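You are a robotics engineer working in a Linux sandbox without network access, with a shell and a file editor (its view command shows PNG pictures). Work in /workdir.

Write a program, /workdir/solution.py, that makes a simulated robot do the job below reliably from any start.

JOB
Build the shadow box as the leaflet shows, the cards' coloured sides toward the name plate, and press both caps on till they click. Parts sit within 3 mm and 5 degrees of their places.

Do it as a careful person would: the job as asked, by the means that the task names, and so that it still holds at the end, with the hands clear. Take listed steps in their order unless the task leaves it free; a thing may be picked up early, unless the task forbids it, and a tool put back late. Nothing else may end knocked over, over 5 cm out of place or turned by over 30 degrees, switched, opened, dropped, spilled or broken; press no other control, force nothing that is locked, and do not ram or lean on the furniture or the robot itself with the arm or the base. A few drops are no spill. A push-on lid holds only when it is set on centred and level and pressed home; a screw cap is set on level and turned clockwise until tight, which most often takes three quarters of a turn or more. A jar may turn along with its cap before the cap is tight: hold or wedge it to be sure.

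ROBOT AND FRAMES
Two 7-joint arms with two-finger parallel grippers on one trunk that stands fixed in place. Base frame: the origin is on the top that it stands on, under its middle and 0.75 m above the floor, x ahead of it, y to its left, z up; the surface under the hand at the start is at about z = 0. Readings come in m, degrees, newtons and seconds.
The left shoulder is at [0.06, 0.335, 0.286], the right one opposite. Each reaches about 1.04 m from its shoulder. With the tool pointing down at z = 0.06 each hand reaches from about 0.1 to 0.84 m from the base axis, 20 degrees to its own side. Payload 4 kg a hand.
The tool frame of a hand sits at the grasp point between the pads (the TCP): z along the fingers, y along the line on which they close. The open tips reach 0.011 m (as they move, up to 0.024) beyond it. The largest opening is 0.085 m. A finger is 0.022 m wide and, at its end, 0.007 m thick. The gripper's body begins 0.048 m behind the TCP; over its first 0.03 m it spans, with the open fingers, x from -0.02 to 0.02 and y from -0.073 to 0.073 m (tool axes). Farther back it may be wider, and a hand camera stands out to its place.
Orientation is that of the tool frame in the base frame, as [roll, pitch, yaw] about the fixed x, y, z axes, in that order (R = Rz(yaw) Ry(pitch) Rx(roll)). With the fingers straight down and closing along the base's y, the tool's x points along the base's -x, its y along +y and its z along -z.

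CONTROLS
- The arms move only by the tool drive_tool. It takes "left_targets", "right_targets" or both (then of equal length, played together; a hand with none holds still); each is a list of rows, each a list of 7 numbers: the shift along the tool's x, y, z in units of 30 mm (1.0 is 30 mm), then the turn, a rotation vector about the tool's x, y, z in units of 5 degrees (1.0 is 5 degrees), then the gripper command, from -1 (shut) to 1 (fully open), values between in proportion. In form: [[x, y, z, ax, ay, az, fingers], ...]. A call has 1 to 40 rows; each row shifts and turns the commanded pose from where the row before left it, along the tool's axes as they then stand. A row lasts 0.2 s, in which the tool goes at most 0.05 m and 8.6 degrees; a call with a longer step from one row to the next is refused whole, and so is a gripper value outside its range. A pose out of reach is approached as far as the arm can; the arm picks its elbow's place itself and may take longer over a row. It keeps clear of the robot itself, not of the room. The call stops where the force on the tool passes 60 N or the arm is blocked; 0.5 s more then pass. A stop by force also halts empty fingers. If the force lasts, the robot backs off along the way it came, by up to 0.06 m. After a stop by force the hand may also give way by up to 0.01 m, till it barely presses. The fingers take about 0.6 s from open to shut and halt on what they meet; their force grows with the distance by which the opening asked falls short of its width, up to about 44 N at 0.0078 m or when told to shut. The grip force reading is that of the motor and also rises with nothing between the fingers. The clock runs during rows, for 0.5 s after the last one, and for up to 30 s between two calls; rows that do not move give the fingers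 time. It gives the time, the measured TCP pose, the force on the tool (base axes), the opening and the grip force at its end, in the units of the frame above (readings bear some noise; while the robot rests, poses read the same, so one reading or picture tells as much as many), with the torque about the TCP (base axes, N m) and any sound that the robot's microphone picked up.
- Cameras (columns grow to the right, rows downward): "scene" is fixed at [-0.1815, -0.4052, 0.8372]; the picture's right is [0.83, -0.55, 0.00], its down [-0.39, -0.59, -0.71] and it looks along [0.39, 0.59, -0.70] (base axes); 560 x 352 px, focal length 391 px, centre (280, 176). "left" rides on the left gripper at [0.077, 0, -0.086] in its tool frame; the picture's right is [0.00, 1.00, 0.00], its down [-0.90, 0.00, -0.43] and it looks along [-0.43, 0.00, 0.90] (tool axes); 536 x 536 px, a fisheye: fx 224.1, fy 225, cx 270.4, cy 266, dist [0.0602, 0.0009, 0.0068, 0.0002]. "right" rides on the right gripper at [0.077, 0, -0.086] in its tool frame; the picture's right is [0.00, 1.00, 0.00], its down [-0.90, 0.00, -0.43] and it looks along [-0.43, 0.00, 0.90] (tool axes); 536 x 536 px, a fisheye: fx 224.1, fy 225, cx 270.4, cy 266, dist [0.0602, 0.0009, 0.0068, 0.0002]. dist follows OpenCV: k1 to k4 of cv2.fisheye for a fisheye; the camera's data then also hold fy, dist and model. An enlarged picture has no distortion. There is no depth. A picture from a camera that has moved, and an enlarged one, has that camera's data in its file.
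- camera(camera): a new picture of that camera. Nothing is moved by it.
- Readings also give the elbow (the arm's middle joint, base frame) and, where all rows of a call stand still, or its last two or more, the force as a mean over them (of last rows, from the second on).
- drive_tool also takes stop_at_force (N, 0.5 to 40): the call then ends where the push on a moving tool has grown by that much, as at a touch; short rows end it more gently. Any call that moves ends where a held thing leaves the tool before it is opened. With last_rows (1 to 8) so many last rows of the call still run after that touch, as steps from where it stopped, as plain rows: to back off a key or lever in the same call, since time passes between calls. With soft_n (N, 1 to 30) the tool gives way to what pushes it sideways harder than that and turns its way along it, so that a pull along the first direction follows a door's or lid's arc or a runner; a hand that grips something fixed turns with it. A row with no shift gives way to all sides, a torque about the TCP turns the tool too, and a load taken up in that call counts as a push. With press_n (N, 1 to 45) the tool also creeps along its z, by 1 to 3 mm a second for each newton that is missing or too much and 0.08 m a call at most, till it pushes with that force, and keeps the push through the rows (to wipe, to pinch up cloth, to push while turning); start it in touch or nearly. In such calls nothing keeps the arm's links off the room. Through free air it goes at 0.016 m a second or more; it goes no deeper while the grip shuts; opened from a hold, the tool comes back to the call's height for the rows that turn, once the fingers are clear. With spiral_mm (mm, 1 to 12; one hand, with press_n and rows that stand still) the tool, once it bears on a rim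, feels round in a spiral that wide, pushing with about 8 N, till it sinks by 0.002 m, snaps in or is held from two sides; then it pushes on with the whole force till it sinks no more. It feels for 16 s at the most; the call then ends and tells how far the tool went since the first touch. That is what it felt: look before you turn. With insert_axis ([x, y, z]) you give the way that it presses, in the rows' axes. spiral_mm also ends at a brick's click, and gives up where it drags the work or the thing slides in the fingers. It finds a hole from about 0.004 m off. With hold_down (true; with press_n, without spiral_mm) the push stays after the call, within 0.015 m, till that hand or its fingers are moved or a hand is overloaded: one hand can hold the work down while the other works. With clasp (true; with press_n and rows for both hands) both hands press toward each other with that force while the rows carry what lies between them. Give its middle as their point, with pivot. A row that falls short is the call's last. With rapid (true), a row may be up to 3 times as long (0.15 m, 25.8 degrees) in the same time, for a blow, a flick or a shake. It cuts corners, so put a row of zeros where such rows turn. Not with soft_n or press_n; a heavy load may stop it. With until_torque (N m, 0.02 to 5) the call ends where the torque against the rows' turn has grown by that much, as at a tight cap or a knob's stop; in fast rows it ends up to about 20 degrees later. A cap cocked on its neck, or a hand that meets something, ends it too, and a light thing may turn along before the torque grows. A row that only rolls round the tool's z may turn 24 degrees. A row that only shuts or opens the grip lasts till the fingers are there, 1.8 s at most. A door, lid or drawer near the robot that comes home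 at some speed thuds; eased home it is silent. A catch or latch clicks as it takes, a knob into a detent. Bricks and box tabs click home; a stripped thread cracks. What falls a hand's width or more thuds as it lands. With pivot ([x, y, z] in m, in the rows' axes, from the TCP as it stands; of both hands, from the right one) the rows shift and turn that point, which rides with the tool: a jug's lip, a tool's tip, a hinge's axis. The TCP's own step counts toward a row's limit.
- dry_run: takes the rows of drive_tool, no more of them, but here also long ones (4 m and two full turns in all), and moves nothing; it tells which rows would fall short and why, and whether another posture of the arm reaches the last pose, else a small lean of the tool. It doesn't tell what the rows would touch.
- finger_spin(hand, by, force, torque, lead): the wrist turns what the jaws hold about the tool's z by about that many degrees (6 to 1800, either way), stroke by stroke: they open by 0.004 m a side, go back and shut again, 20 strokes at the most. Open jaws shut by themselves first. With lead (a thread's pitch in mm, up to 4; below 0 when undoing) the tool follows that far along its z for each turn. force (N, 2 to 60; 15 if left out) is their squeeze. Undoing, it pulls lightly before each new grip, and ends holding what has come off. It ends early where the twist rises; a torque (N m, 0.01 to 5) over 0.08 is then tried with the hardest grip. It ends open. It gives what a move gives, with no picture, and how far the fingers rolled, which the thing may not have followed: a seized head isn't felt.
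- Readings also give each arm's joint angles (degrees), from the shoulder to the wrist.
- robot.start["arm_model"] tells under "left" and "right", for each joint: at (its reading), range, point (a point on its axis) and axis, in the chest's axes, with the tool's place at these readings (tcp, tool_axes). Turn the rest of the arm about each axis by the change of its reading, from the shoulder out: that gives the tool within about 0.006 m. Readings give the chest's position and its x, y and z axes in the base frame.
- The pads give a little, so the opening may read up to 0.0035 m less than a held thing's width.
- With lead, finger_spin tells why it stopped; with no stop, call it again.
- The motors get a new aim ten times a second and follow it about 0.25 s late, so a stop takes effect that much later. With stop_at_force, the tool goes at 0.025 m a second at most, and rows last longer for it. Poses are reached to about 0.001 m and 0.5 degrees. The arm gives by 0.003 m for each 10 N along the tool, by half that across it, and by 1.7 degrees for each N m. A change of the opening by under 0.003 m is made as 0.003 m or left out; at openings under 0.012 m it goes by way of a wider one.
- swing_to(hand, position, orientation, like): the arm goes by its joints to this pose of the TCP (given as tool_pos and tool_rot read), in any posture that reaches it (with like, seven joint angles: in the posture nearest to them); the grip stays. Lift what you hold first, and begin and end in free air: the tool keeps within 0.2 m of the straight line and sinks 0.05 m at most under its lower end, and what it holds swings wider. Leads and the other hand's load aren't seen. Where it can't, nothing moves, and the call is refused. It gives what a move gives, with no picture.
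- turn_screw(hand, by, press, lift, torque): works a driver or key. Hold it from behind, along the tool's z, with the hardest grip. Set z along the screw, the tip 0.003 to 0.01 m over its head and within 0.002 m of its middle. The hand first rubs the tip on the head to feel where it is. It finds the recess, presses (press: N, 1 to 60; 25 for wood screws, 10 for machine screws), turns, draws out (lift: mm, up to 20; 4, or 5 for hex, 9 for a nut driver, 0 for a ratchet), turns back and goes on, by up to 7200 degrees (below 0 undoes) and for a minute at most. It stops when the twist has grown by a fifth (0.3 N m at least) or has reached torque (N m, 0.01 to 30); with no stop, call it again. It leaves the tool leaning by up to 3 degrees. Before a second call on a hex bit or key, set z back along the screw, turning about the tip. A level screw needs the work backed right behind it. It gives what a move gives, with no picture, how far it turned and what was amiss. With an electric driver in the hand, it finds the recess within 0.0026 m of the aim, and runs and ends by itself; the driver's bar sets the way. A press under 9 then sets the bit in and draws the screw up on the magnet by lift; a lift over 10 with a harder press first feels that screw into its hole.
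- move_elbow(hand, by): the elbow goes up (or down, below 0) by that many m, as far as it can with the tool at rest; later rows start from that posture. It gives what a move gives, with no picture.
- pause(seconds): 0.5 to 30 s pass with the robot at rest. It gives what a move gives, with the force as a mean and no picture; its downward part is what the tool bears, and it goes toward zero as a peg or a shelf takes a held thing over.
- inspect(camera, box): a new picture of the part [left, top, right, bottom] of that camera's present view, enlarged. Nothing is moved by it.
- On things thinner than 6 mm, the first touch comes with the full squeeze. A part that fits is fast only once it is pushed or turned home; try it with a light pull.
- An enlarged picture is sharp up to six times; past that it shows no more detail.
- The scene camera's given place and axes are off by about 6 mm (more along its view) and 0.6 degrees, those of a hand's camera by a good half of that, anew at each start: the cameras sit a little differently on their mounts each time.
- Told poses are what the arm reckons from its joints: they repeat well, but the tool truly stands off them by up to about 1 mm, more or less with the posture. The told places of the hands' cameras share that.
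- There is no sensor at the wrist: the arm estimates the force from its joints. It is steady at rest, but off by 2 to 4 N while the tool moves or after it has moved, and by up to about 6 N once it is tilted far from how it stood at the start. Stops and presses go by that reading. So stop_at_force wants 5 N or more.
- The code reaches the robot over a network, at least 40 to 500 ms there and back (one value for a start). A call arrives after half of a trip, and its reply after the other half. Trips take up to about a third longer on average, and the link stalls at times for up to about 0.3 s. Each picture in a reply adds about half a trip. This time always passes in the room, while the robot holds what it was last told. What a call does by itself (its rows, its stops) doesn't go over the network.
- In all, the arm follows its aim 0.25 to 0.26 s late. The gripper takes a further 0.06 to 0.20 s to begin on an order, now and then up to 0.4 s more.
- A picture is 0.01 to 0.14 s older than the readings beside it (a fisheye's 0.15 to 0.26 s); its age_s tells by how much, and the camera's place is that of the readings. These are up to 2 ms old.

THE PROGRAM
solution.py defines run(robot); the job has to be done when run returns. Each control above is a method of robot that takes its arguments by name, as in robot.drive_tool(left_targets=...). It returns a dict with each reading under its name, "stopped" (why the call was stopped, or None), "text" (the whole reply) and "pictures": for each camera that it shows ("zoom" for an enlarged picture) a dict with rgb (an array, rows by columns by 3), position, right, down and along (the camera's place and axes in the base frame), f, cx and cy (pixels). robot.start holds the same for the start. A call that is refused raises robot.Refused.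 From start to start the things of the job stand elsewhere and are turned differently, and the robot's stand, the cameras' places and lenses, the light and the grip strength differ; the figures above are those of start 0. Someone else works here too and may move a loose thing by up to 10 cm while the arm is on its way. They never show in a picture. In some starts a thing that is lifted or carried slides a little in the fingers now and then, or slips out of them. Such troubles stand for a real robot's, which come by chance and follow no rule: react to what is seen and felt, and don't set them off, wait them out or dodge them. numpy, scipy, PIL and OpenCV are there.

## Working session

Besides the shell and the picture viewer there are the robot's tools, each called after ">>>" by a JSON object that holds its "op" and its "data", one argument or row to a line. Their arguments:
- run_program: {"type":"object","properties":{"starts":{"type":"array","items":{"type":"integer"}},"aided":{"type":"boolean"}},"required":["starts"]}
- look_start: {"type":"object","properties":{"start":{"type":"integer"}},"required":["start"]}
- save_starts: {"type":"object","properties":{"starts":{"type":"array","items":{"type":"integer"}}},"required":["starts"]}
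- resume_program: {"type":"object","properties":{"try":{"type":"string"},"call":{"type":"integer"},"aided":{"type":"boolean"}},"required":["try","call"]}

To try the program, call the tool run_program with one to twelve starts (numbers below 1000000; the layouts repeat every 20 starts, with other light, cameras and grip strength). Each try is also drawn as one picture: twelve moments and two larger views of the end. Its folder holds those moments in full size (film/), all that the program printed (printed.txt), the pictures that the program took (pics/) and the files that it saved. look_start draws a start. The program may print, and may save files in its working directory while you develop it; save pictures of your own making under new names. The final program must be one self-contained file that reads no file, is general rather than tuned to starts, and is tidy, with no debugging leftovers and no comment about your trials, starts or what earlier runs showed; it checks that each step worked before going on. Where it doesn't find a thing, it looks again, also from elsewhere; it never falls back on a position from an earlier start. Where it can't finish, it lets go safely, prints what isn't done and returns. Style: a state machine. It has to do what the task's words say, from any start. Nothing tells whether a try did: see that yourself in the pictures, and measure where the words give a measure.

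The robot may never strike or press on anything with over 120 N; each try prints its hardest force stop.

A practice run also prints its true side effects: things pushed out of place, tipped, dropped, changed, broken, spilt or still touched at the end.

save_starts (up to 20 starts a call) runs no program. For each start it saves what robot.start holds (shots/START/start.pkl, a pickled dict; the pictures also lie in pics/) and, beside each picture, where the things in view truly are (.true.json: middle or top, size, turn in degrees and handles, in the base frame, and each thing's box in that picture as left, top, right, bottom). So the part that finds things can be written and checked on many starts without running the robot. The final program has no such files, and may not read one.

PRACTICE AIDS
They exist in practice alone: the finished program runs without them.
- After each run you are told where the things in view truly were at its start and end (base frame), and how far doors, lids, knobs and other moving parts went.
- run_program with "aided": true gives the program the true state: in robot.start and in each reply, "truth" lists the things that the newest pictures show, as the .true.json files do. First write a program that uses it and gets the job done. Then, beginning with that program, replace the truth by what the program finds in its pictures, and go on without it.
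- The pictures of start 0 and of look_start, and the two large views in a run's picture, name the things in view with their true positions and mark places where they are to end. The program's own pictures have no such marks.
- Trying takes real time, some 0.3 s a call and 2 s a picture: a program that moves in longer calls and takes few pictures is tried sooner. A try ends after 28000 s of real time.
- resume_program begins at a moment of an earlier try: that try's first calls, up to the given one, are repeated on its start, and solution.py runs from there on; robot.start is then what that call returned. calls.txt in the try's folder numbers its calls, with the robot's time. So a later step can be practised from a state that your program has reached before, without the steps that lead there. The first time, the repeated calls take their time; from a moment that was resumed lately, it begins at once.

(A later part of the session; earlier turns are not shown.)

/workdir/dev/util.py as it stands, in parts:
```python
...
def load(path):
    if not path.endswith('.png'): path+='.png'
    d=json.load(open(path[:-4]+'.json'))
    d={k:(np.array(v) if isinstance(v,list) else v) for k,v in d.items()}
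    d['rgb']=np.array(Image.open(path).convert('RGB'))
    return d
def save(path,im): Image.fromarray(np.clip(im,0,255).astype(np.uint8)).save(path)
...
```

>>> {"op": "run_program", "data": {
  "starts": [133,135,136,137,140,141,144,146,148,152,154,159]
}}

```text
start 133: the program ran to its end; ended at 1019 s after 796 calls; force stops 0; side effects: none; picture: runs/026_start133/film.png
truly, at the start (base frame, m): shadow box frame middle [0.315, 0.001, 0.071], turned 11.0 degrees; blue sky card middle [0.432, 0.254, 0.063], turned -97.0 degrees; pink ridge card middle [0.289, 0.272, 0.063], turned -97.0 degrees; orange ridge card middle [0.361, 0.263, 0.063], turned -97.0 degrees; red ridge card middle [0.218, 0.281, 0.063], turned -97.0 degrees; purple ridge card middle [0.396, 0.258, 0.063], turned -97.0 degrees; teal ridge card middle [0.254, 0.277, 0.063], turned -97.0 degrees; gold window card middle [0.325, 0.267, 0.063], turned -97.0 degrees; frosted roof middle [0.328, -0.271, 0.028], turned -109.0 degrees; gold pin cap middle [0.253, -0.179, 0.018], turned 164.0 degrees; gold pin cap middle [0.228, -0.21, 0.018], turned -124.0 degrees; card stand middle [0.325, 0.267, 0.015], turned -97.0 degrees; shadow box leaflet middle [0.581, 0.03, 0.133], turned -90.0 degrees; roof board middle [0.304, -0.263, 0.008], turned -109.0 degrees; teal t-shirt middle [0.325, 0.531, 0.032], its own corners (two of the hem, then the upper outer ends) [[0.404, 0.535, 0.001], [0.332, 0.527, 0.001], [0.276, 0.629, 0.001], [0.38, 0.454, 0.001]], the middle of its top edge [0.241, 0.554, 0.005], 20% lying open
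truly, at the end (base frame, m): shadow box frame middle [0.315, 0.002, 0.071], turned 11.0 degrees; blue sky card middle [0.303, 0.069, 0.071], turned 11.0 degrees; pink ridge card middle [0.306, 0.05, 0.071], turned 11.0 degrees; orange ridge card middle [0.344, 0.236, 0.085], turned -83.0 degrees; red ridge card middle [0.218, 0.281, 0.063], turned -97.0 degrees; purple ridge card middle [0.396, 0.258, 0.063], turned -97.0 degrees; teal ridge card middle [0.254, 0.277, 0.063], turned -97.0 degrees; gold window card middle [0.324, 0.268, 0.063], turned -97.0 degrees; frosted roof middle [0.328, -0.271, 0.028], turned -109.0 degrees; gold pin cap middle [0.253, -0.179, 0.018], turned 164.0 degrees; gold pin cap middle [0.228, -0.21, 0.018], turned -124.0 degrees; card stand middle [0.325, 0.267, 0.015], turned -97.0 degrees; teal t-shirt middle [0.325, 0.531, 0.032], its own corners (two of the hem, then the upper outer ends) [[0.404, 0.535, 0.001], [0.332, 0.527, 0.001], [0.276, 0.629, 0.001], [0.38, 0.454, 0.001]], the middle of its top edge [0.241, 0.554, 0.005], 20% lying open; shadow box leaflet middle [0.581, 0.03, 0.133], turned -90.0 degrees
orange card: it catches on the mouth of its slot
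orange card: it catches on the mouth of its slot
orange card: it catches on the mouth of its slot
orange card: it catches on the mouth of its slot
orange card: the left hand was stopped: stopped in row 5 (left hand): the held thing left the tool; the commanded pose is now the measured one
orange card: it isn't on the stand
orange card: it isn't on the stand
orange card: it isn't on the stand
orange card: it isn't on the stand
Not fitted: orange card, red card, purple card, teal card, gold card, roof, first cap, second cap

start 135: the program ran to its end; ended at 629 s after 424 calls; force stops 0; side effects: none; picture: runs/026_start135/film.png
truly, at the start (base frame, m): shadow box frame middle [0.265, -0.083, 0.071], turned -98.0 degrees; blue sky card middle [0.48, 0.155, 0.063], turned -103.0 degrees; pink ridge card middle [0.34, 0.188, 0.063], turned -103.0 degrees; orange ridge card middle [0.41, 0.171, 0.063], turned -103.0 degrees; red ridge card middle [0.27, 0.204, 0.063], turned -103.0 degrees; purple ridge card middle [0.445, 0.163, 0.063], turned -103.0 degrees; teal ridge card middle [0.305, 0.196, 0.063], turned -103.0 degrees; gold window card middle [0.375, 0.18, 0.063], turned -103.0 degrees; frosted roof middle [0.403, -0.328, 0.028], turned -89.0 degrees; gold pin cap middle [0.29, -0.3, 0.018], turned -89.0 degrees; gold pin cap middle [0.3, -0.424, 0.018], turned 174.0 degrees; card stand middle [0.375, 0.18, 0.015], turned -103.0 degrees; roof board middle [0.378, -0.328, 0.008], turned -89.0 degrees; shadow box leaflet middle [0.639, -0.062, 0.133], turned -89.0 degrees
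truly, at the end (base frame, m): shadow box frame middle [0.265, -0.083, 0.071], turned -98.0 degrees; blue sky card middle [0.332, -0.091, 0.071], turned -98.0 degrees; pink ridge card middle [0.314, -0.089, 0.071], turned -98.0 degrees; orange ridge card middle [0.295, -0.087, 0.071], turned -98.0 degrees; red ridge card middle [0.276, -0.084, 0.071], turned -98.0 degrees; purple ridge card middle [0.257, -0.081, 0.071], turned -98.0 degrees; teal ridge card middle [0.239, -0.079, 0.071], turned -98.0 degrees; gold window card middle [0.22, -0.076, 0.071], turned -98.0 degrees; frosted roof middle [0.276, -0.083, 0.139], turned -98.0 degrees; gold pin cap middle [0.264, -0.173, 0.143], turned -99.0 degrees; roof board middle [0.378, -0.328, 0.008], turned -89.0 degrees
The shadow box is built, and both caps have clicked.

start 136: the program ran to its end; ended at 762 s after 425 calls; force stops 0; side effects: none; picture: runs/026_start136/film.png
truly, at the start (base frame, m): shadow box frame middle [0.2, -0.005, 0.071], turned -111.0 degrees; blue sky card middle [0.379, 0.23, 0.063], turned -93.0 degrees; pink ridge card middle [0.235, 0.238, 0.063], turned -93.0 degrees; orange ridge card middle [0.307, 0.234, 0.063], turned -93.0 degrees; red ridge card middle [0.164, 0.242, 0.063], turned -93.0 degrees; purple ridge card middle [0.343, 0.232, 0.063], turned -93.0 degrees; teal ridge card middle [0.2, 0.24, 0.063], turned -93.0 degrees; gold window card middle [0.271, 0.236, 0.063], turned -93.0 degrees; frosted roof middle [0.288, -0.271, 0.028], turned -90.0 degrees; gold pin cap middle [0.184, -0.227, 0.018], turned -80.0 degrees; gold pin cap middle [0.189, -0.185, 0.018], turned -7.0 degrees; shadow box leaflet middle [0.534, 0.036, 0.133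], turned -86.0 degrees; card stand middle [0.271, 0.236, 0.015], turned -93.0 degrees; roof board middle [0.263, -0.271, 0.008], turned -90.0 degrees; teal t-shirt middle [0.275, 0.531, 0.032], its own corners (two of the hem, then the upper outer ends) [[0.354, 0.535, 0.001], [0.282, 0.527, 0.001], [0.226, 0.629, 0.001], [0.33, 0.454, 0.001]], the middle of its top edge [0.191, 0.554, 0.005], 20% lying open
truly, at the end (base frame, m): shadow box frame middle [0.2, -0.005, 0.071], turned -111.0 degrees; blue sky card middle [0.264, -0.029, 0.071], turned -111.0 degrees; pink ridge card middle [0.246, -0.023, 0.071], turned -111.0 degrees; orange ridge card middle [0.229, -0.015, 0.071], turned -111.0 degrees; red ridge card middle [0.21, -0.008, 0.071], turned -111.0 degrees; purple ridge card middle [0.193, -0.002, 0.071], turned -111.0 degrees; teal ridge card middle [0.175, 0.005, 0.071], turned -111.0 degrees; gold window card middle [0.157, 0.011, 0.071], turned -111.0 degrees; frosted roof middle [0.211, -0.009, 0.139], turned -111.0 degrees; gold pin cap middle [0.243, 0.075, 0.143], turned -100.0 degrees; gold pin cap middle [0.179, -0.092, 0.144], turned -29.0 degrees; roof board middle [0.263, -0.271, 0.008], turned -90.0 degrees
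The shadow box is built, and both caps have clicked.

start 137: the program ran to its end; ended at 656 s after 416 calls; force stops 0; side effects: none; picture: runs/026_start137/film.png
truly, at the start (base frame, m): shadow box frame middle [0.346, -0.061, 0.071], turned 82.0 degrees; blue sky card middle [0.485, 0.172, 0.063], turned -88.0 degrees; pink ridge card middle [0.341, 0.168, 0.063], turned -88.0 degrees; orange ridge card middle [0.413, 0.17, 0.063], turned -88.0 degrees; red ridge card middle [0.269, 0.166, 0.063], turned -88.0 degrees; purple ridge card middle [0.449, 0.171, 0.063], turned -88.0 degrees; teal ridge card middle [0.305, 0.167, 0.063], turned -88.0 degrees; gold window card middle [0.377, 0.169, 0.063], turned -88.0 degrees; frosted roof middle [0.43, -0.327, 0.028], turned 76.0 degrees; gold pin cap middle [0.301, -0.293, 0.018], turned -132.0 degrees; gold pin cap middle [0.302, -0.407, 0.018], turned -86.0 degrees; roof board middle [0.379, -0.319, 0.008], turned -85.0 degrees; card stand middle [0.377, 0.169, 0.015], turned -88.0 degrees; shadow box leaflet middle [0.648, -0.069, 0.133], turned -90.0 degrees
truly, at the end (base frame, m): shadow box frame middle [0.345, -0.06, 0.071], turned 83.0 degrees; blue sky card middle [0.278, -0.052, 0.071], turned 83.0 degrees; pink ridge card middle [0.296, -0.054, 0.071], turned 83.0 degrees; orange ridge card middle [0.315, -0.056, 0.071], turned 83.0 degrees; red ridge card middle [0.334, -0.059, 0.071], turned 83.0 degrees; purple ridge card middle [0.353, -0.061, 0.071], turned 83.0 degrees; teal ridge card middle [0.372, -0.063, 0.071], turned 83.0 degrees; gold window card middle [0.39, -0.066, 0.071], turned 83.0 degrees; frosted roof middle [0.335, -0.059, 0.139], turned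 83.0 degrees; gold pin cap middle [0.345, 0.03, 0.143], turned -143.0 degrees; gold pin cap middle [0.323, -0.148, 0.143], turned -98.0 degrees; card stand middle [0.377, 0.169, 0.015], turned -88.0 degrees; shadow box leaflet middle [0.648, -0.069, 0.133], turned -90.0 degrees
The shadow box is built, and both caps have clicked.

start 140: the program ran to its end; ended at 616 s after 423 calls; force stops 0; side effects: none; picture: runs/026_start140/film.png
truly, at the start (base frame, m): shadow box frame middle [0.217, 0.127, 0.071], turned 79.0 degrees; blue sky card middle [0.383, 0.44, 0.063], turned -84.0 degrees; pink ridge card middle [0.24, 0.424, 0.063], turned -84.0 degrees; orange ridge card middle [0.311, 0.432, 0.063], turned -84.0 degrees; red ridge card middle [0.168, 0.416, 0.063], turned -84.0 degrees; purple ridge card middle [0.347, 0.436, 0.063], turned -84.0 degrees; teal ridge card middle [0.204, 0.42, 0.063], turned -84.0 degrees; gold window card middle [0.275, 0.428, 0.063], turned -84.0 degrees; frosted roof middle [0.329, -0.142, 0.028], turned -85.0 degrees; gold pin cap middle [0.235, -0.22, 0.018], turned -64.0 degrees; gold pin cap middle [0.22, -0.181, 0.018], turned -85.0 degrees; shadow box leaflet middle [0.542, 0.144, 0.133], turned -89.0 degrees; teal t-shirt middle [0.275, 0.681, 0.032], its own corners (two of the hem, then the upper outer ends) [[0.354, 0.685, 0.001], [0.282, 0.677, 0.001], [0.226, 0.779, 0.001], [0.33, 0.604, 0.001]], the middle of its top edge [0.191, 0.704, 0.005], 20% lying open; card stand middle [0.275, 0.428, 0.015], turned -84.0 degrees; roof board middle [0.304, -0.144, 0.008], turned -85.0 degrees
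truly, at the end (base frame, m): shadow box frame middle [0.217, 0.127, 0.071], turned 79.0 degrees; blue sky card middle [0.15, 0.14, 0.071], turned 79.0 degrees; pink ridge card middle [0.168, 0.136, 0.071], turned 79.0 degrees; orange ridge card middle [0.187, 0.133, 0.071], turned 79.0 degrees; red ridge card middle [0.206, 0.13, 0.071], turned 79.0 degrees; purple ridge card middle [0.225, 0.125, 0.071], turned 79.0 degrees; teal ridge card middle [0.243, 0.122, 0.071], turned 79.0 degrees; gold window card middle [0.262, 0.118, 0.071], turned 79.0 degrees; frosted roof middle [0.206, 0.13, 0.139], turned -101.0 degrees; gold pin cap middle [0.189, 0.041, 0.143], turned -79.0 degrees; gold pin cap middle [0.223, 0.217, 0.143], turned -100.0 degrees; card stand middle [0.275, 0.428, 0.015], turned -84.0 degrees; shadow box leaflet middle [0.542, 0.144, 0.133], turned -89.0 degrees
The shadow box is built, and both caps have clicked.

start 141: the program ran to its end; ended at 601 s after 418 calls; force stops 0; side effects: none; picture: runs/026_start141/film.png
truly, at the start (base frame, m): shadow box frame middle [0.216, -0.051, 0.071], turned -68.0 degrees; blue sky card middle [0.438, 0.208, 0.063], turned -86.0 degrees; pink ridge card middle [0.295, 0.198, 0.063], turned -86.0 degrees; orange ridge card middle [0.367, 0.203, 0.063], turned -86.0 degrees; red ridge card middle [0.223, 0.193, 0.063], turned -86.0 degrees; purple ridge card middle [0.402, 0.206, 0.063], turned -86.0 degrees; teal ridge card middle [0.259, 0.196, 0.063], turned -86.0 degrees; gold window card middle [0.331, 0.201, 0.063], turned -86.0 degrees; frosted roof middle [0.364, -0.404, 0.025], turned 91.0 degrees; gold pin cap middle [0.36, -0.219, 0.018], turned 12.0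 degrees; gold pin cap middle [0.408, -0.236, 0.018], turned 146.0 degrees; shadow box leaflet middle [0.583, -0.115, 0.133], turned -91.0 degrees; roof board middle [0.323, -0.322, 0.008], turned -86.0 degrees; card stand middle [0.331, 0.201, 0.015], turned -86.0 degrees; teal t-shirt middle [0.325, 0.481, 0.032], its own corners (two of the hem, then the upper outer ends) [[0.404, 0.485, 0.001], [0.332, 0.477, 0.001], [0.276, 0.579, 0.001], [0.38, 0.404, 0.001]], the middle of its top edge [0.241, 0.504, 0.005], 20% lying open
truly, at the end (base frame, m): shadow box frame middle [0.216, -0.051, 0.071], turned -68.0 degrees; blue sky card middle [0.279, -0.026, 0.071], turned -68.0 degrees; pink ridge card middle [0.262, -0.034, 0.071], turned -68.0 degrees; orange ridge card middle [0.244, -0.04, 0.071], turned -68.0 degrees; red ridge card middle [0.227, -0.048, 0.071], turned -68.0 degrees; purple ridge card middle [0.209, -0.055, 0.071], turned -68.0 degrees; teal ridge card middle [0.192, -0.062, 0.071], turned -68.0 degrees; gold window card middle [0.174, -0.069, 0.071], turned -68.0 degrees; frosted roof middle [0.227, -0.047, 0.139], turned 112.0 degrees; gold pin cap middle [0.259, -0.131, 0.143], turned 31.0 degrees; gold pin cap middle [0.193, 0.036, 0.143], turned 163.0 degrees; teal t-shirt middle [0.325, 0.481, 0.032], its own corners (two of the hem, then the upper outer ends) [[0.404, 0.485, 0.001], [0.332, 0.477, 0.001], [0.276, 0.579, 0.001], [0.38, 0.404, 0.001]], the middle of its top edge [0.241, 0.504, 0.005], 20% lying open; roof board middle [0.323, -0.322, 0.008], turned -86.0 degrees; shadow box leaflet middle [0.583, -0.115, 0.133], turned -91.0 degrees
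The shadow box is built, and both caps have clicked.

start 144: the program ran to its end; ended at 1011 s after 597 calls; force stops 0; side effects: none; picture: runs/026_start144/film.png
truly, at the start (base frame, m): shadow box frame middle [0.195, -0.021, 0.071], turned -145.0 degrees; blue sky card middle [0.436, 0.27, 0.063], turned -84.0 degrees; pink ridge card middle [0.293, 0.255, 0.063], turned -84.0 degrees; orange ridge card middle [0.365, 0.263, 0.063], turned -84.0 degrees; red ridge card middle [0.221, 0.248, 0.063], turned -84.0 degrees; purple ridge card middle [0.401, 0.266, 0.063], turned -84.0 degrees; teal ridge card middle [0.257, 0.252, 0.063], turned -84.0 degrees; gold window card middle [0.329, 0.259, 0.063], turned -84.0 degrees; frosted roof middle [0.368, -0.281, 0.028], turned -96.0 degrees; gold pin cap middle [0.26, -0.24, 0.018], turned -96.0 degrees; gold pin cap middle [0.263, -0.336, 0.018], turned -1.0 degrees; card stand middle [0.329, 0.259, 0.015], turned -84.0 degrees; shadow box leaflet middle [0.599, -0.029, 0.133], turned -89.0 degrees; roof board middle [0.343, -0.279, 0.008], turned -96.0 degrees; teal t-shirt middle [0.325, 0.531, 0.032], its own corners (two of the hem, then the upper outer ends) [[0.404, 0.535, 0.001], [0.332, 0.527, 0.001], [0.276, 0.629, 0.001], [0.38, 0.454, 0.001]], the middle of its top edge [0.241, 0.554, 0.005], 20% lying open
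truly, at the end (base frame, m): shadow box frame middle [0.195, -0.021, 0.071], turned -145.0 degrees; blue sky card middle [0.234, -0.076, 0.071], turned -145.0 degrees; pink ridge card middle [0.223, -0.061, 0.071], turned -145.0 degrees; orange ridge card middle [0.213, -0.045, 0.071], turned -145.0 degrees; red ridge card middle [0.202, -0.03, 0.071], turned -145.0 degrees; purple ridge card middle [0.191, -0.015, 0.071], turned -145.0 degrees; teal ridge card middle [0.18, 0.001, 0.071], turned -145.0 degrees; gold window card middle [0.356, 0.294, 0.029], turned -88.0 degrees; frosted roof middle [0.368, -0.281, 0.028], turned -96.0 degrees; gold pin cap middle [0.26, -0.24, 0.018], turned -96.0 degrees; gold pin cap middle [0.263, -0.336, 0.018], turned -1.0 degrees; teal t-shirt middle [0.325, 0.531, 0.032], its own corners (two of the hem, then the upper outer ends) [[0.404, 0.535, 0.001], [0.332, 0.527, 0.001], [0.276, 0.629, 0.001], [0.38, 0.454, 0.001]], the middle of its top edge [0.241, 0.554, 0.005], 20% lying open; card stand middle [0.329, 0.259, 0.015], turned -84.0 degrees
gold card: the left hand was stopped: stopped in row 4 (left hand): the held thing left the tool; the commanded pose is now the measured one
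gold card: it isn't where it was
gold card: it isn't where it was
gold card: it isn't where it was
gold card: it isn't where it was
gold card: it isn't where it was
gold card: it isn't where it was
gold card: it isn't where it was
gold card: it isn't where it was
Not fitted: gold card, roof, first cap, second cap

start 146: the program ran to its end; ended at 643 s after 420 calls; force stops 0; side effects: none; picture: runs/026_start146/film.png
truly, at the start (base frame, m): shadow box frame middle [0.274, -0.01, 0.071], turned 132.0 degrees; blue sky card middle [0.384, 0.289, 0.063], turned -83.0 degrees; pink ridge card middle [0.241, 0.271, 0.063], turned -83.0 degrees; orange ridge card middle [0.313, 0.28, 0.063], turned -83.0 degrees; red ridge card middle [0.17, 0.262, 0.063], turned -83.0 degrees; purple ridge card middle [0.349, 0.285, 0.063], turned -83.0 degrees; teal ridge card middle [0.206, 0.267, 0.063], turned -83.0 degrees; gold window card middle [0.277, 0.276, 0.063], turned -83.0 degrees; frosted roof middle [0.319, -0.371, 0.025], turned -157.0 degrees; gold pin cap middle [0.29, -0.239, 0.018], turned 107.0 degrees; gold pin cap middle [0.216, -0.248, 0.018], turned -91.0 degrees; shadow box leaflet middle [0.533, -0.006, 0.133], turned -90.0 degrees; card stand middle [0.277, 0.276, 0.015], turned -83.0 degrees; roof board middle [0.262, -0.284, 0.008], turned -88.0 degrees; teal t-shirt middle [0.275, 0.531, 0.032], its own corners (two of the hem, then the upper outer ends) [[0.354, 0.535, 0.001], [0.282, 0.527, 0.001], [0.226, 0.629, 0.001], [0.33, 0.454, 0.001]], the middle of its top edge [0.191, 0.554, 0.005], 20% lying open
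truly, at the end (base frame, m): shadow box frame middle [0.274, -0.01, 0.071], turned 132.0 degrees; blue sky card middle [0.224, -0.055, 0.071], turned 132.0 degrees; pink ridge card middle [0.237, -0.043, 0.071], turned 132.0 degrees; orange ridge card middle [0.252, -0.031, 0.071], turned 132.0 degrees; red ridge card middle [0.266, -0.017, 0.071], turned 132.0 degrees; purple ridge card middle [0.279, -0.004, 0.071], turned 132.0 degrees; teal ridge card middle [0.294, 0.008, 0.071], turned 132.0 degrees; gold window card middle [0.308, 0.021, 0.071], turned 132.0 degrees; frosted roof middle [0.266, -0.017, 0.139], turned 132.0 degrees; gold pin cap middle [0.326, -0.084, 0.143], turned 86.0 degrees; gold pin cap middle [0.206, 0.049, 0.143], turned -111.0 degrees; card stand middle [0.277, 0.276, 0.015], turned -83.0 degrees; shadow box leaflet middle [0.533, -0.006, 0.133], turned -90.0 degrees
The shadow box is built, and both caps have clicked.

start 148: the program ran to its end; ended at 716 s after 419 calls; force stops 0; side effects: none; picture: runs/026_start148/film.png
truly, at the start (base frame, m): shadow box frame middle [0.203, -0.003, 0.071], turned 147.0 degrees; blue sky card middle [0.384, 0.257, 0.063], turned -89.0 degrees; pink ridge card middle [0.24, 0.254, 0.063], turned -89.0 degrees; orange ridge card middle [0.312, 0.256, 0.063], turned -89.0 degrees; red ridge card middle [0.168, 0.252, 0.063], turned -89.0 degrees; purple ridge card middle [0.348, 0.257, 0.063], turned -89.0 degrees; teal ridge card middle [0.204, 0.253, 0.063], turned -89.0 degrees; gold window card middle [0.276, 0.255, 0.063], turned -89.0 degrees; frosted roof middle [0.293, -0.265, 0.028], turned -90.0 degrees; gold pin cap middle [0.194, -0.209, 0.018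], turned 17.0 degrees; gold pin cap middle [0.171, -0.384, 0.009], turned 0.0 degrees; shadow box leaflet middle [0.533, 0.05, 0.133], turned -88.0 degrees; card stand middle [0.276, 0.255, 0.015], turned -89.0 degrees; roof board middle [0.268, -0.265, 0.008], turned -90.0 degrees
truly, at the end (base frame, m): shadow box frame middle [0.203, -0.003, 0.071], turned 147.0 degrees; blue sky card middle [0.165, -0.06, 0.071], turned 147.0 degrees; pink ridge card middle [0.175, -0.044, 0.071], turned 147.0 degrees; orange ridge card middle [0.186, -0.029, 0.071], turned 147.0 degrees; red ridge card middle [0.197, -0.012, 0.071], turned 146.0 degrees; purple ridge card middle [0.207, 0.004, 0.071], turned 146.0 degrees; teal ridge card middle [0.218, 0.02, 0.071], turned 147.0 degrees; gold window card middle [0.228, 0.035, 0.071], turned 146.0 degrees; frosted roof middle [0.197, -0.012, 0.139], turned -34.0 degrees; gold pin cap middle [0.271, -0.062, 0.143], turned 13.0 degrees; gold pin cap middle [0.122, 0.037, 0.143], turned -36.0 degrees; teal t-shirt middle [0.275, 0.531, 0.032], its own corners (two of the hem, then the upper outer ends) [[0.354, 0.535, 0.001], [0.282, 0.527, 0.001], [0.226, 0.629, 0.001], [0.33, 0.454, 0.001]], the middle of its top edge [0.191, 0.554, 0.005], 20% lying open; card stand middle [0.275, 0.255, 0.015], turned -89.0 degrees
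The shadow box is built, and both caps have clicked.

start 152: the program ran to its end; ended at 724 s after 495 calls; force stops 0; side effects: none; picture: runs/026_start152/film.png
truly, at the start (base frame, m): shadow box frame middle [0.199, 0.053, 0.071], turned -90.0 degrees; blue sky card middle [0.385, 0.311, 0.063], turned -91.0 degrees; pink ridge card middle [0.241, 0.315, 0.063], turned -91.0 degrees; orange ridge card middle [0.313, 0.313, 0.063], turned -91.0 degrees; red ridge card middle [0.169, 0.317, 0.063], turned -91.0 degrees; purple ridge card middle [0.349, 0.312, 0.063], turned -91.0 degrees; teal ridge card middle [0.205, 0.316, 0.063], turned -91.0 degrees; gold window card middle [0.277, 0.314, 0.063], turned -91.0 degrees; frosted roof middle [0.302, -0.163, 0.028], turned 93.0 degrees; gold pin cap middle [0.246, -0.309, 0.018], turned -76.0 degrees; gold pin cap middle [0.175, -0.332, 0.01], turned -17.0 degrees; shadow box leaflet middle [0.536, 0.019, 0.133], turned -92.0 degrees; teal t-shirt middle [0.275, 0.581, 0.032], its own corners (two of the hem, then the upper outer ends) [[0.354, 0.585, 0.001], [0.282, 0.577, 0.001], [0.226, 0.679, 0.001], [0.33, 0.504, 0.001]], the middle of its top edge [0.191, 0.604, 0.005], 20% lying open; card stand middle [0.277, 0.314, 0.015], turned -91.0 degrees; roof board middle [0.253, -0.204, 0.008], turned -86.0 degrees
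truly, at the end (base frame, m): shadow box frame middle [0.2, 0.053, 0.071], turned -89.0 degrees; blue sky card middle [0.267, 0.054, 0.071], turned -89.0 degrees; pink ridge card middle [0.249, 0.053, 0.071], turned -89.0 degrees; orange ridge card middle [0.23, 0.054, 0.071], turned -89.0 degrees; red ridge card middle [0.211, 0.052, 0.071], turned -89.0 degrees; purple ridge card middle [0.192, 0.053, 0.071], turned -89.0 degrees; teal ridge card middle [0.173, 0.052, 0.071], turned -89.0 degrees; gold window card middle [0.153, 0.052, 0.071], turned -89.0 degrees; frosted roof middle [0.21, 0.052, 0.139], turned 91.0 degrees; gold pin cap middle [0.209, 0.142, 0.143], turned -80.0 degrees; gold pin cap middle [0.212, -0.036, 0.144], turned -20.0 degrees; teal t-shirt middle [0.275, 0.581, 0.032], its own corners (two of the hem, then the upper outer ends) [[0.354, 0.585, 0.001], [0.282, 0.577, 0.001], [0.226, 0.679, 0.001], [0.33, 0.504, 0.001]], the middle of its top edge [0.191, 0.604, 0.005], 20% lying open; roof board middle [0.253, -0.204, 0.008], turned -86.0 degrees; shadow box leaflet middle [0.536, 0.019, 0.133], turned -92.0 degrees
first cap: the fingers missed it
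second cap: it lies a little off
The shadow box is built, and both caps have clicked.

start 154: the program ran to its end; ended at 789 s after 418 calls; force stops 0; side effects: none; picture: runs/026_start154/film.png
truly, at the start (base frame, m): shadow box frame middle [0.276, 0.068, 0.071], turned 77.0 degrees; blue sky card middle [0.486, 0.285, 0.063], turned -90.0 degrees; pink ridge card middle [0.342, 0.285, 0.063], turned -90.0 degrees; orange ridge card middle [0.414, 0.285, 0.063], turned -90.0 degrees; red ridge card middle [0.27, 0.285, 0.063], turned -90.0 degrees; purple ridge card middle [0.45, 0.285, 0.063], turned -90.0 degrees; teal ridge card middle [0.306, 0.285, 0.063], turned -90.0 degrees; gold window card middle [0.378, 0.285, 0.063], turned -90.0 degrees; frosted roof middle [0.418, -0.174, 0.028], turned 74.0 degrees; gold pin cap middle [0.293, -0.161, 0.018], turned -175.0 degrees; gold pin cap middle [0.316, -0.332, 0.01], turned -166.0 degrees; teal t-shirt middle [0.375, 0.581, 0.032], its own corners (two of the hem, then the upper outer ends) [[0.454, 0.585, 0.001], [0.382, 0.577, 0.001], [0.326, 0.679, 0.001], [0.43, 0.504, 0.001]], the middle of its top edge [0.291, 0.604, 0.005], 20% lying open; card stand middle [0.378, 0.285, 0.015], turned -90.0 degrees; roof board middle [0.368, -0.215, 0.008], turned -90.0 degrees; shadow box leaflet middle [0.651, 0.114, 0.133], turned -90.0 degrees
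truly, at the end (base frame, m): shadow box frame middle [0.275, 0.069, 0.071], turned 77.0 degrees; blue sky card middle [0.209, 0.084, 0.071], turned 77.0 degrees; pink ridge card middle [0.227, 0.08, 0.071], turned 77.0 degrees; orange ridge card middle [0.246, 0.075, 0.071], turned 77.0 degrees; red ridge card middle [0.265, 0.072, 0.071], turned 77.0 degrees; purple ridge card middle [0.283, 0.067, 0.071], turned 77.0 degrees; teal ridge card middle [0.302, 0.063, 0.071], turned 77.0 degrees; gold window card middle [0.32, 0.059, 0.071], turned 77.0 degrees; frosted roof middle [0.264, 0.071, 0.139], turned 77.0 degrees; gold pin cap middle [0.284, 0.158, 0.143], turned 171.0 degrees; gold pin cap middle [0.245, -0.016, 0.143], turned -179.0 degrees; teal t-shirt middle [0.375, 0.581, 0.032], its own corners (two of the hem, then the upper outer ends) [[0.454, 0.585, 0.001], [0.382, 0.577, 0.001], [0.326, 0.679, 0.001], [0.43, 0.504, 0.001]], the middle of its top edge [0.291, 0.604, 0.005], 20% lying open; card stand middle [0.378, 0.285, 0.015], turned -90.0 degrees; shadow box leaflet middle [0.651, 0.114, 0.133], turned -90.0 degrees
first cap: it lies a little off
The shadow box is built, and both caps have clicked.

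start 159: the program ran to its end; ended at 645 s after 436 calls; force stops 0; side effects: none; picture: runs/026_start159/film.png
truly, at the start (base frame, m): shadow box frame middle [0.208, 0.141, 0.071], turned 158.0 degrees; blue sky card middle [0.377, 0.452, 0.063], turned -75.0 degrees; pink ridge card middle [0.238, 0.415, 0.063], turned -75.0 degrees; orange ridge card middle [0.308, 0.434, 0.063], turned -75.0 degrees; red ridge card middle [0.169, 0.396, 0.063], turned -75.0 degrees; purple ridge card middle [0.342, 0.443, 0.063], turned -75.0 degrees; teal ridge card middle [0.203, 0.406, 0.063], turned -75.0 degrees; gold window card middle [0.273, 0.424, 0.063], turned -75.0 degrees; frosted roof middle [0.298, -0.225, 0.025], turned 70.0 degrees; gold pin cap middle [0.325, -0.052, 0.018], turned -43.0 degrees; gold pin cap middle [0.262, -0.082, 0.018], turned -24.0 degrees; teal t-shirt middle [0.275, 0.681, 0.032], its own corners (two of the hem, then the upper outer ends) [[0.354, 0.685, 0.001], [0.282, 0.677, 0.001], [0.225, 0.779, 0.001], [0.329, 0.604, 0.001]], the middle of its top edge [0.191, 0.704, 0.005], 20% lying open; shadow box leaflet middle [0.544, 0.184, 0.133], turned -90.0 degrees; roof board middle [0.274, -0.129, 0.008], turned -99.0 degrees; card stand middle [0.273, 0.424, 0.015], turned -75.0 degrees
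truly, at the end (base frame, m): shadow box frame middle [0.208, 0.139, 0.071], turned 157.0 degrees; blue sky card middle [0.181, 0.077, 0.071], turned 157.0 degrees; pink ridge card middle [0.189, 0.093, 0.071], turned 157.0 degrees; orange ridge card middle [0.197, 0.112, 0.071], turned 157.0 degrees; red ridge card middle [0.204, 0.129, 0.071], turned 157.0 degrees; purple ridge card middle [0.211, 0.146, 0.071], turned 157.0 degrees; teal ridge card middle [0.219, 0.164, 0.071], turned 157.0 degrees; gold window card middle [0.226, 0.181, 0.071], turned 157.0 degrees; frosted roof middle [0.204, 0.128, 0.139], turned -23.0 degrees; gold pin cap middle [0.121, 0.164, 0.144], turned 33.0 degrees; gold pin cap middle [0.286, 0.094, 0.143], turned -8.0 degrees; teal t-shirt middle [0.275, 0.681, 0.032], its own corners (two of the hem, then the upper outer ends) [[0.354, 0.685, 0.001], [0.282, 0.677, 0.001], [0.225, 0.779, 0.001], [0.329, 0.604, 0.001]], the middle of its top edge [0.191, 0.704, 0.005], 20% lying open; card stand middle [0.272, 0.424, 0.015], turned -75.0 degrees
pink card: it catches on the mouth of its slot
The shadow box is built, and both caps have clicked.
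```

```bash
cd /workdir; ls runs/026_start133 runs/026_start133/pics | head -20; ls runs/026_start133/pics | wc -l; grep -n "stop_at_force\|stopped" runs/026_start133/calls.txt | cut -c1-220 | head -40
```

```text
runs/026_start133:
calls.txt
film
film.png
pics
printed.txt
solution.py

runs/026_start133/pics:
000_left.json
000_left.png
000_right.json
000_right.png
000_scene.json
000_scene.png
007_right.json
007_right.png
010_zoom.json
010_zoom.png
014_zoom.json
470
```

View /workdir/runs/026_start133/film.png

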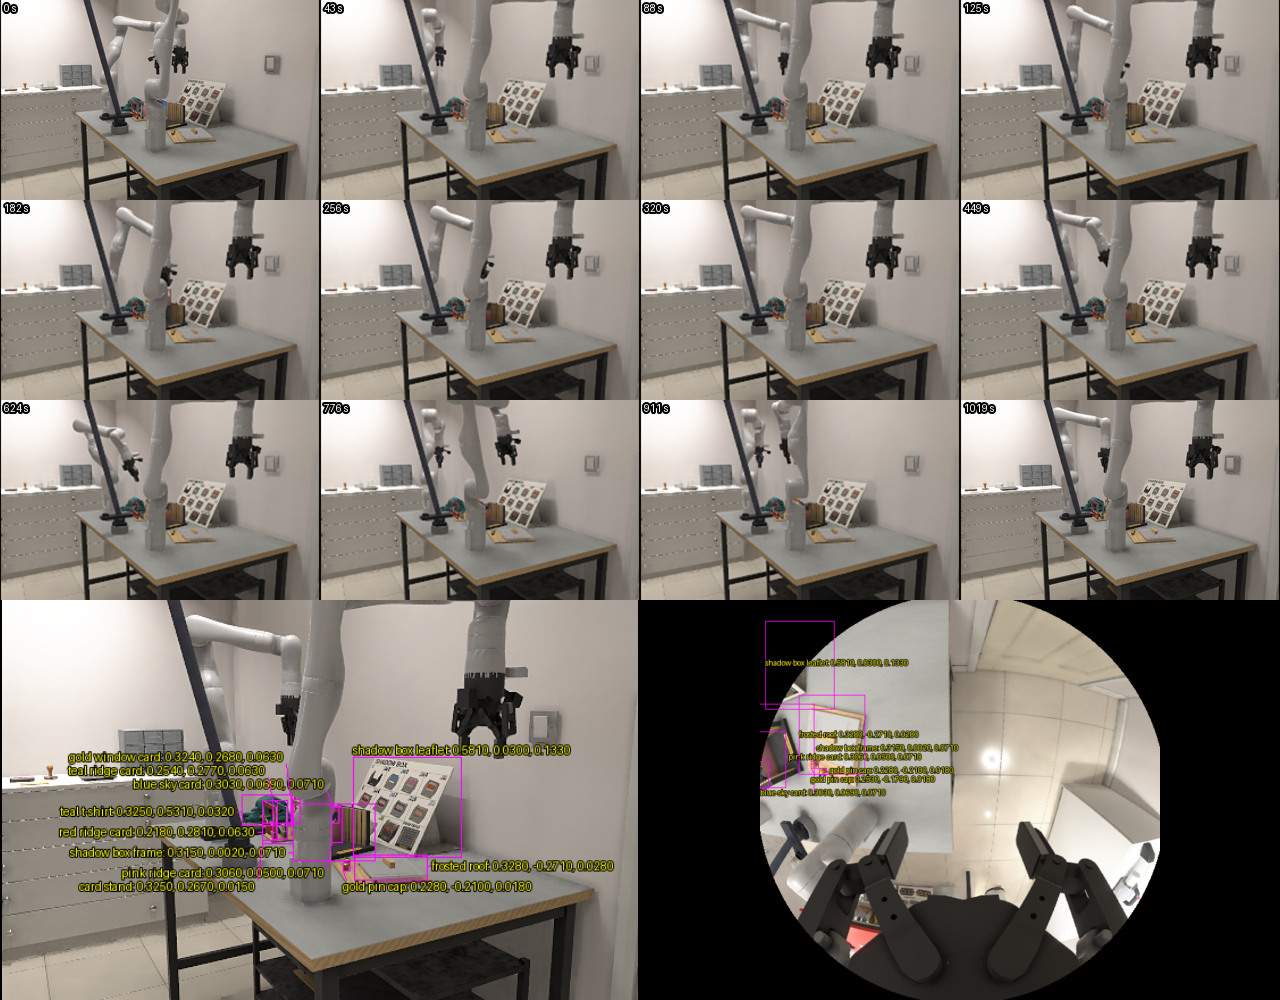

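View /workdir/runs/026_start144/film.png

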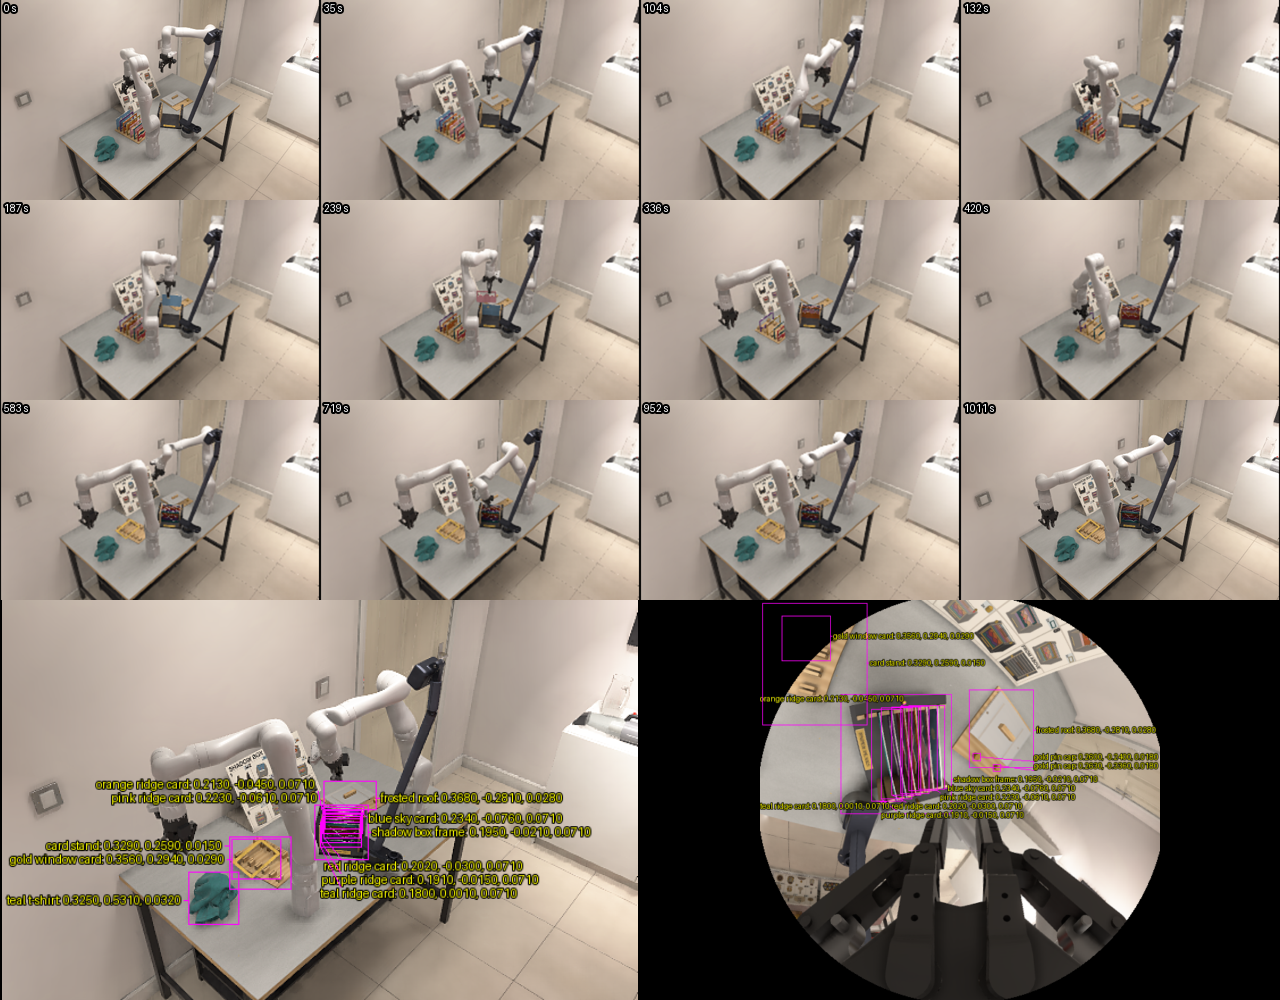

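```bash
cd /workdir; sed -n 1,3p runs/026_start133/calls.txt; awk 'NR>=150 && NR<=260' runs/026_start133/calls.txt | cut -c1-110 | grep -v pause | tr '\n' ';' | cut -c1-5000; cat dev/util.py
```

```text
1 1.0 s drive_tool
2 14.4 s swing_to
3 14.5 s dry_run
151 218.8 s inspect;153 220.1 s inspect;154 222.4 s drive_tool;155 223.6 s drive_tool;156 224.6 s drive_tool;157 225.6 s drive_tool;158 226.5 s drive_tool;159 228.3 s drive_tool;161 229.4 s inspect;162 231.2 s drive_tool;163 232.6 s drive_tool;165 233.7 s inspect;167 235.0 s inspect;168 237.1 s drive_tool;169 238.3 s drive_tool;170 240.1 s drive_tool;172 241.2 s inspect;173 243.0 s drive_tool;174 244.4 s drive_tool;176 245.5 s inspect;178 246.8 s inspect;179 249.2 s drive_tool;180 250.3 s drive_tool;181 252.1 s drive_tool;183 253.2 s inspect;184 255.0 s drive_tool;185 256.4 s drive_tool;187 257.5 s inspect;189 258.8 s inspect;190 261.4 s drive_tool;191 262.5 s drive_tool;192 263.5 s drive_tool;193 264.5 s drive_tool;194 265.5 s drive_tool;195 267.2 s drive_tool;197 268.4 s inspect;198 270.1 s drive_tool;199 274.1 s drive_tool;200 280.3 s drive_tool;201 281.9 s drive_tool;202 283.8 s drive_tool;203 283.9 s dry_run;204 286.2 s drive_tool;206 287.4 s inspect;207 287.5 s dry_run;208 289.1 s drive_tool;210 290.2 s inspect;212 291.6 s inspect;214 292.9 s inspect;216 294.2 s inspect;218 295.5 s inspect;220 296.8 s inspect;221 298.3 s drive_tool;222 303.2 s swing_to;223 303.3 s dry_run;224 305.1 s drive_tool;225 305.1 s dry_run;226 306.5 s drive_tool;228 307.6 s inspect;229 308.9 s drive_tool;230 311.3 s drive_tool;231 313.0 s drive_tool;232 314.2 s drive_tool;233 315.6 s drive_tool;234 316.9 s drive_tool;235 318.5 s drive_tool;236 319.7 s drive_tool;237 319.7 s dry_run;238 321.5 s drive_tool;240 322.6 s inspect;241 322.8 s dry_run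;242 324.4 s drive_tool;244 325.5 s inspect;246 326.9 s inspect;248 328.2 s inspect;250 329.5 s inspect;252 330.7 s inspect;253 331.0 s dry_run;254 332.4 s drive_tool;256 333.5 s camera;258 336.2 s inspect;259 336.5 s dry_run;260 337.8 s drive_tool;
import json,glob,numpy as np,cv2
from PIL import Image
def load(path):
    if not path.endswith('.png'): path+='.png'
    d=json.load(open(path[:-4]+'.json'))
    d={k:(np.array(v) if isinstance(v,list) else v) for k,v in d.items()}
    d['rgb']=np.array(Image.open(path).convert('RGB'))
    return d
def save(path,im): Image.fromarray(np.clip(im,0,255).astype(np.uint8)).save(path)
def bundle(V,Ts,g,free,model,reaches,lib,pose_sigma=None,tol=0.4):
    """joint fit of geometry g[free] (mm) and one pose per view"""
    MM=1e-3; nf=len(free); g=g.copy(); Ts=list(Ts)
    for reach in reaches:
        M=[]
        for v,T in zip(V,Ts):
            eye=lib.apply(lib.inv(T),v.eye); found,normal,good=lib.find_edges(v,T,model(g,eye),reach*MM); M.append((eye,found,normal,good))
        for it in range(4):
            N=nf+6*len(V); A=np.eye(N)*1e-3; b=np.zeros(N); allr=[]
            for i,(v,T,(eye,found,normal,good)) in enumerate(zip(V,Ts,M)):
                def res(x):
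                    gg=g.copy(); gg[free]+=x[:nf]
                    return np.sum((v.project(lib.apply(T@lib.twist(x[nf:]*MM),model(gg,eye)[:,:3]))-found)*normal,-1)[good]
                r=res(np.zeros(nf+6)); J=np.column_stack([(res(e*1e-3)-r)/1e-3 for e in np.eye(nf+6)])
                w=1/(1+(r/(tol*max(1,reach)))**2); idx=np.r_[np.arange(nf),nf+6*i+np.arange(6)]
                A[np.ix_(idx,idx)]+=J.T@(J*w[:,None]); b[idx]+=J.T@(w*r); allr.append(r)
            x=-np.linalg.solve(A,b); g[free]+=x[:nf]; Ts=[T@lib.twist(x[nf+6*i:][:6]*MM) for i,T in enumerate(Ts)]
        print(reach,g.round(2).tolist(),np.median(np.abs(np.concatenate(allr))).round(3))
    return g,Ts
def truths(s):
    things={}
    for c in ['scene','right','left']:
        for t in json.load(open(f'shots/{s}/pics/000_{c}.true.json'))['things']: things[(t['name'],tuple(t['centre']))]=t
    return list(things.values())
def views_of(run,lib,tag=None):
    import pickle,os
    meta=pickle.load(open(run+'/views.pkl','rb'))
    fs=[f for f in sorted(glob.glob(run+'/pics/*.png')) if not os.path.basename(f).startswith('000_')]
    out=[];j=0
    for m in meta:
        while True:
            f=fs[j]; j+=1; d=json.load(open(f[:-4]+'.json'))
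            if np.linalg.norm(np.array(d['position'])-m['pose'][:3,3])<0.015 and ('f' not in m or abs(m['f']-d['f'])<0.2) and not (m['tag']!='over' and 'dist' in d and 'f' not in m): break
        if tag is None or m['tag'].startswith(tag):
            v=lib.View(load(f),m['pose'],m['tool'],m['gap']); v.tag=m['tag']; v.file=f; v.meta=m; out.append(v)
    return out
def overlay(v,pts,scale=2,crop=None):
    im=cv2.resize(v.image[...,:3],None,fx=scale,fy=scale,interpolation=cv2.INTER_CUBIC).clip(0,255).astype(np.uint8).copy()
    for p in v.project(pts): cv2.circle(im,tuple(int(round(x)) for x in np.clip((p+0.5)*scale-0.5,-9,9999)),1,(0,255,0) ,-1)
    return im
```

```bash
cd /workdir; cat > dev/pics.py <<'E'
import sys,glob; sys.path.insert(0,'dev')
from util import *
cols,size=int(sys.argv[2]),int(sys.argv[3])
ims=[cv2.resize(load(glob.glob(f'runs/{sys.argv[1]}/pics/{int(i):03d}_*.png')[0])['rgb'],(size,size),interpolation=cv2.INTER_AREA) for i in sys.argv[4:]]
while len(ims)%cols: ims.append(ims[0]*0)
save('/tmp/m.png',np.vstack([np.hstack(ims[i:i+cols]) for i in range(0,len(ims),cols)]))
E
python dev/pics.py 026_start133 4 380 153 161 167 172 178 183 189 197
```

```text
Traceback (most recent call last):
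  File "/workdir/dev/pics.py", line 4, in <module>
    ims=[cv2.resize(load(glob.glob(f'runs/{sys.argv[1]}/pics/{int(i):03d}_*.png')[0])['rgb'],(size,size),interpolation=cv2.INTER_AREA) for i in sys.argv[4:]]
                         ~~~~~~~~~~~~~~~~~~~~~~~~~~~~~~~~~~~~~~~~~~~~~~~~~~~~~~~~^^^
IndexError: list index out of range
```

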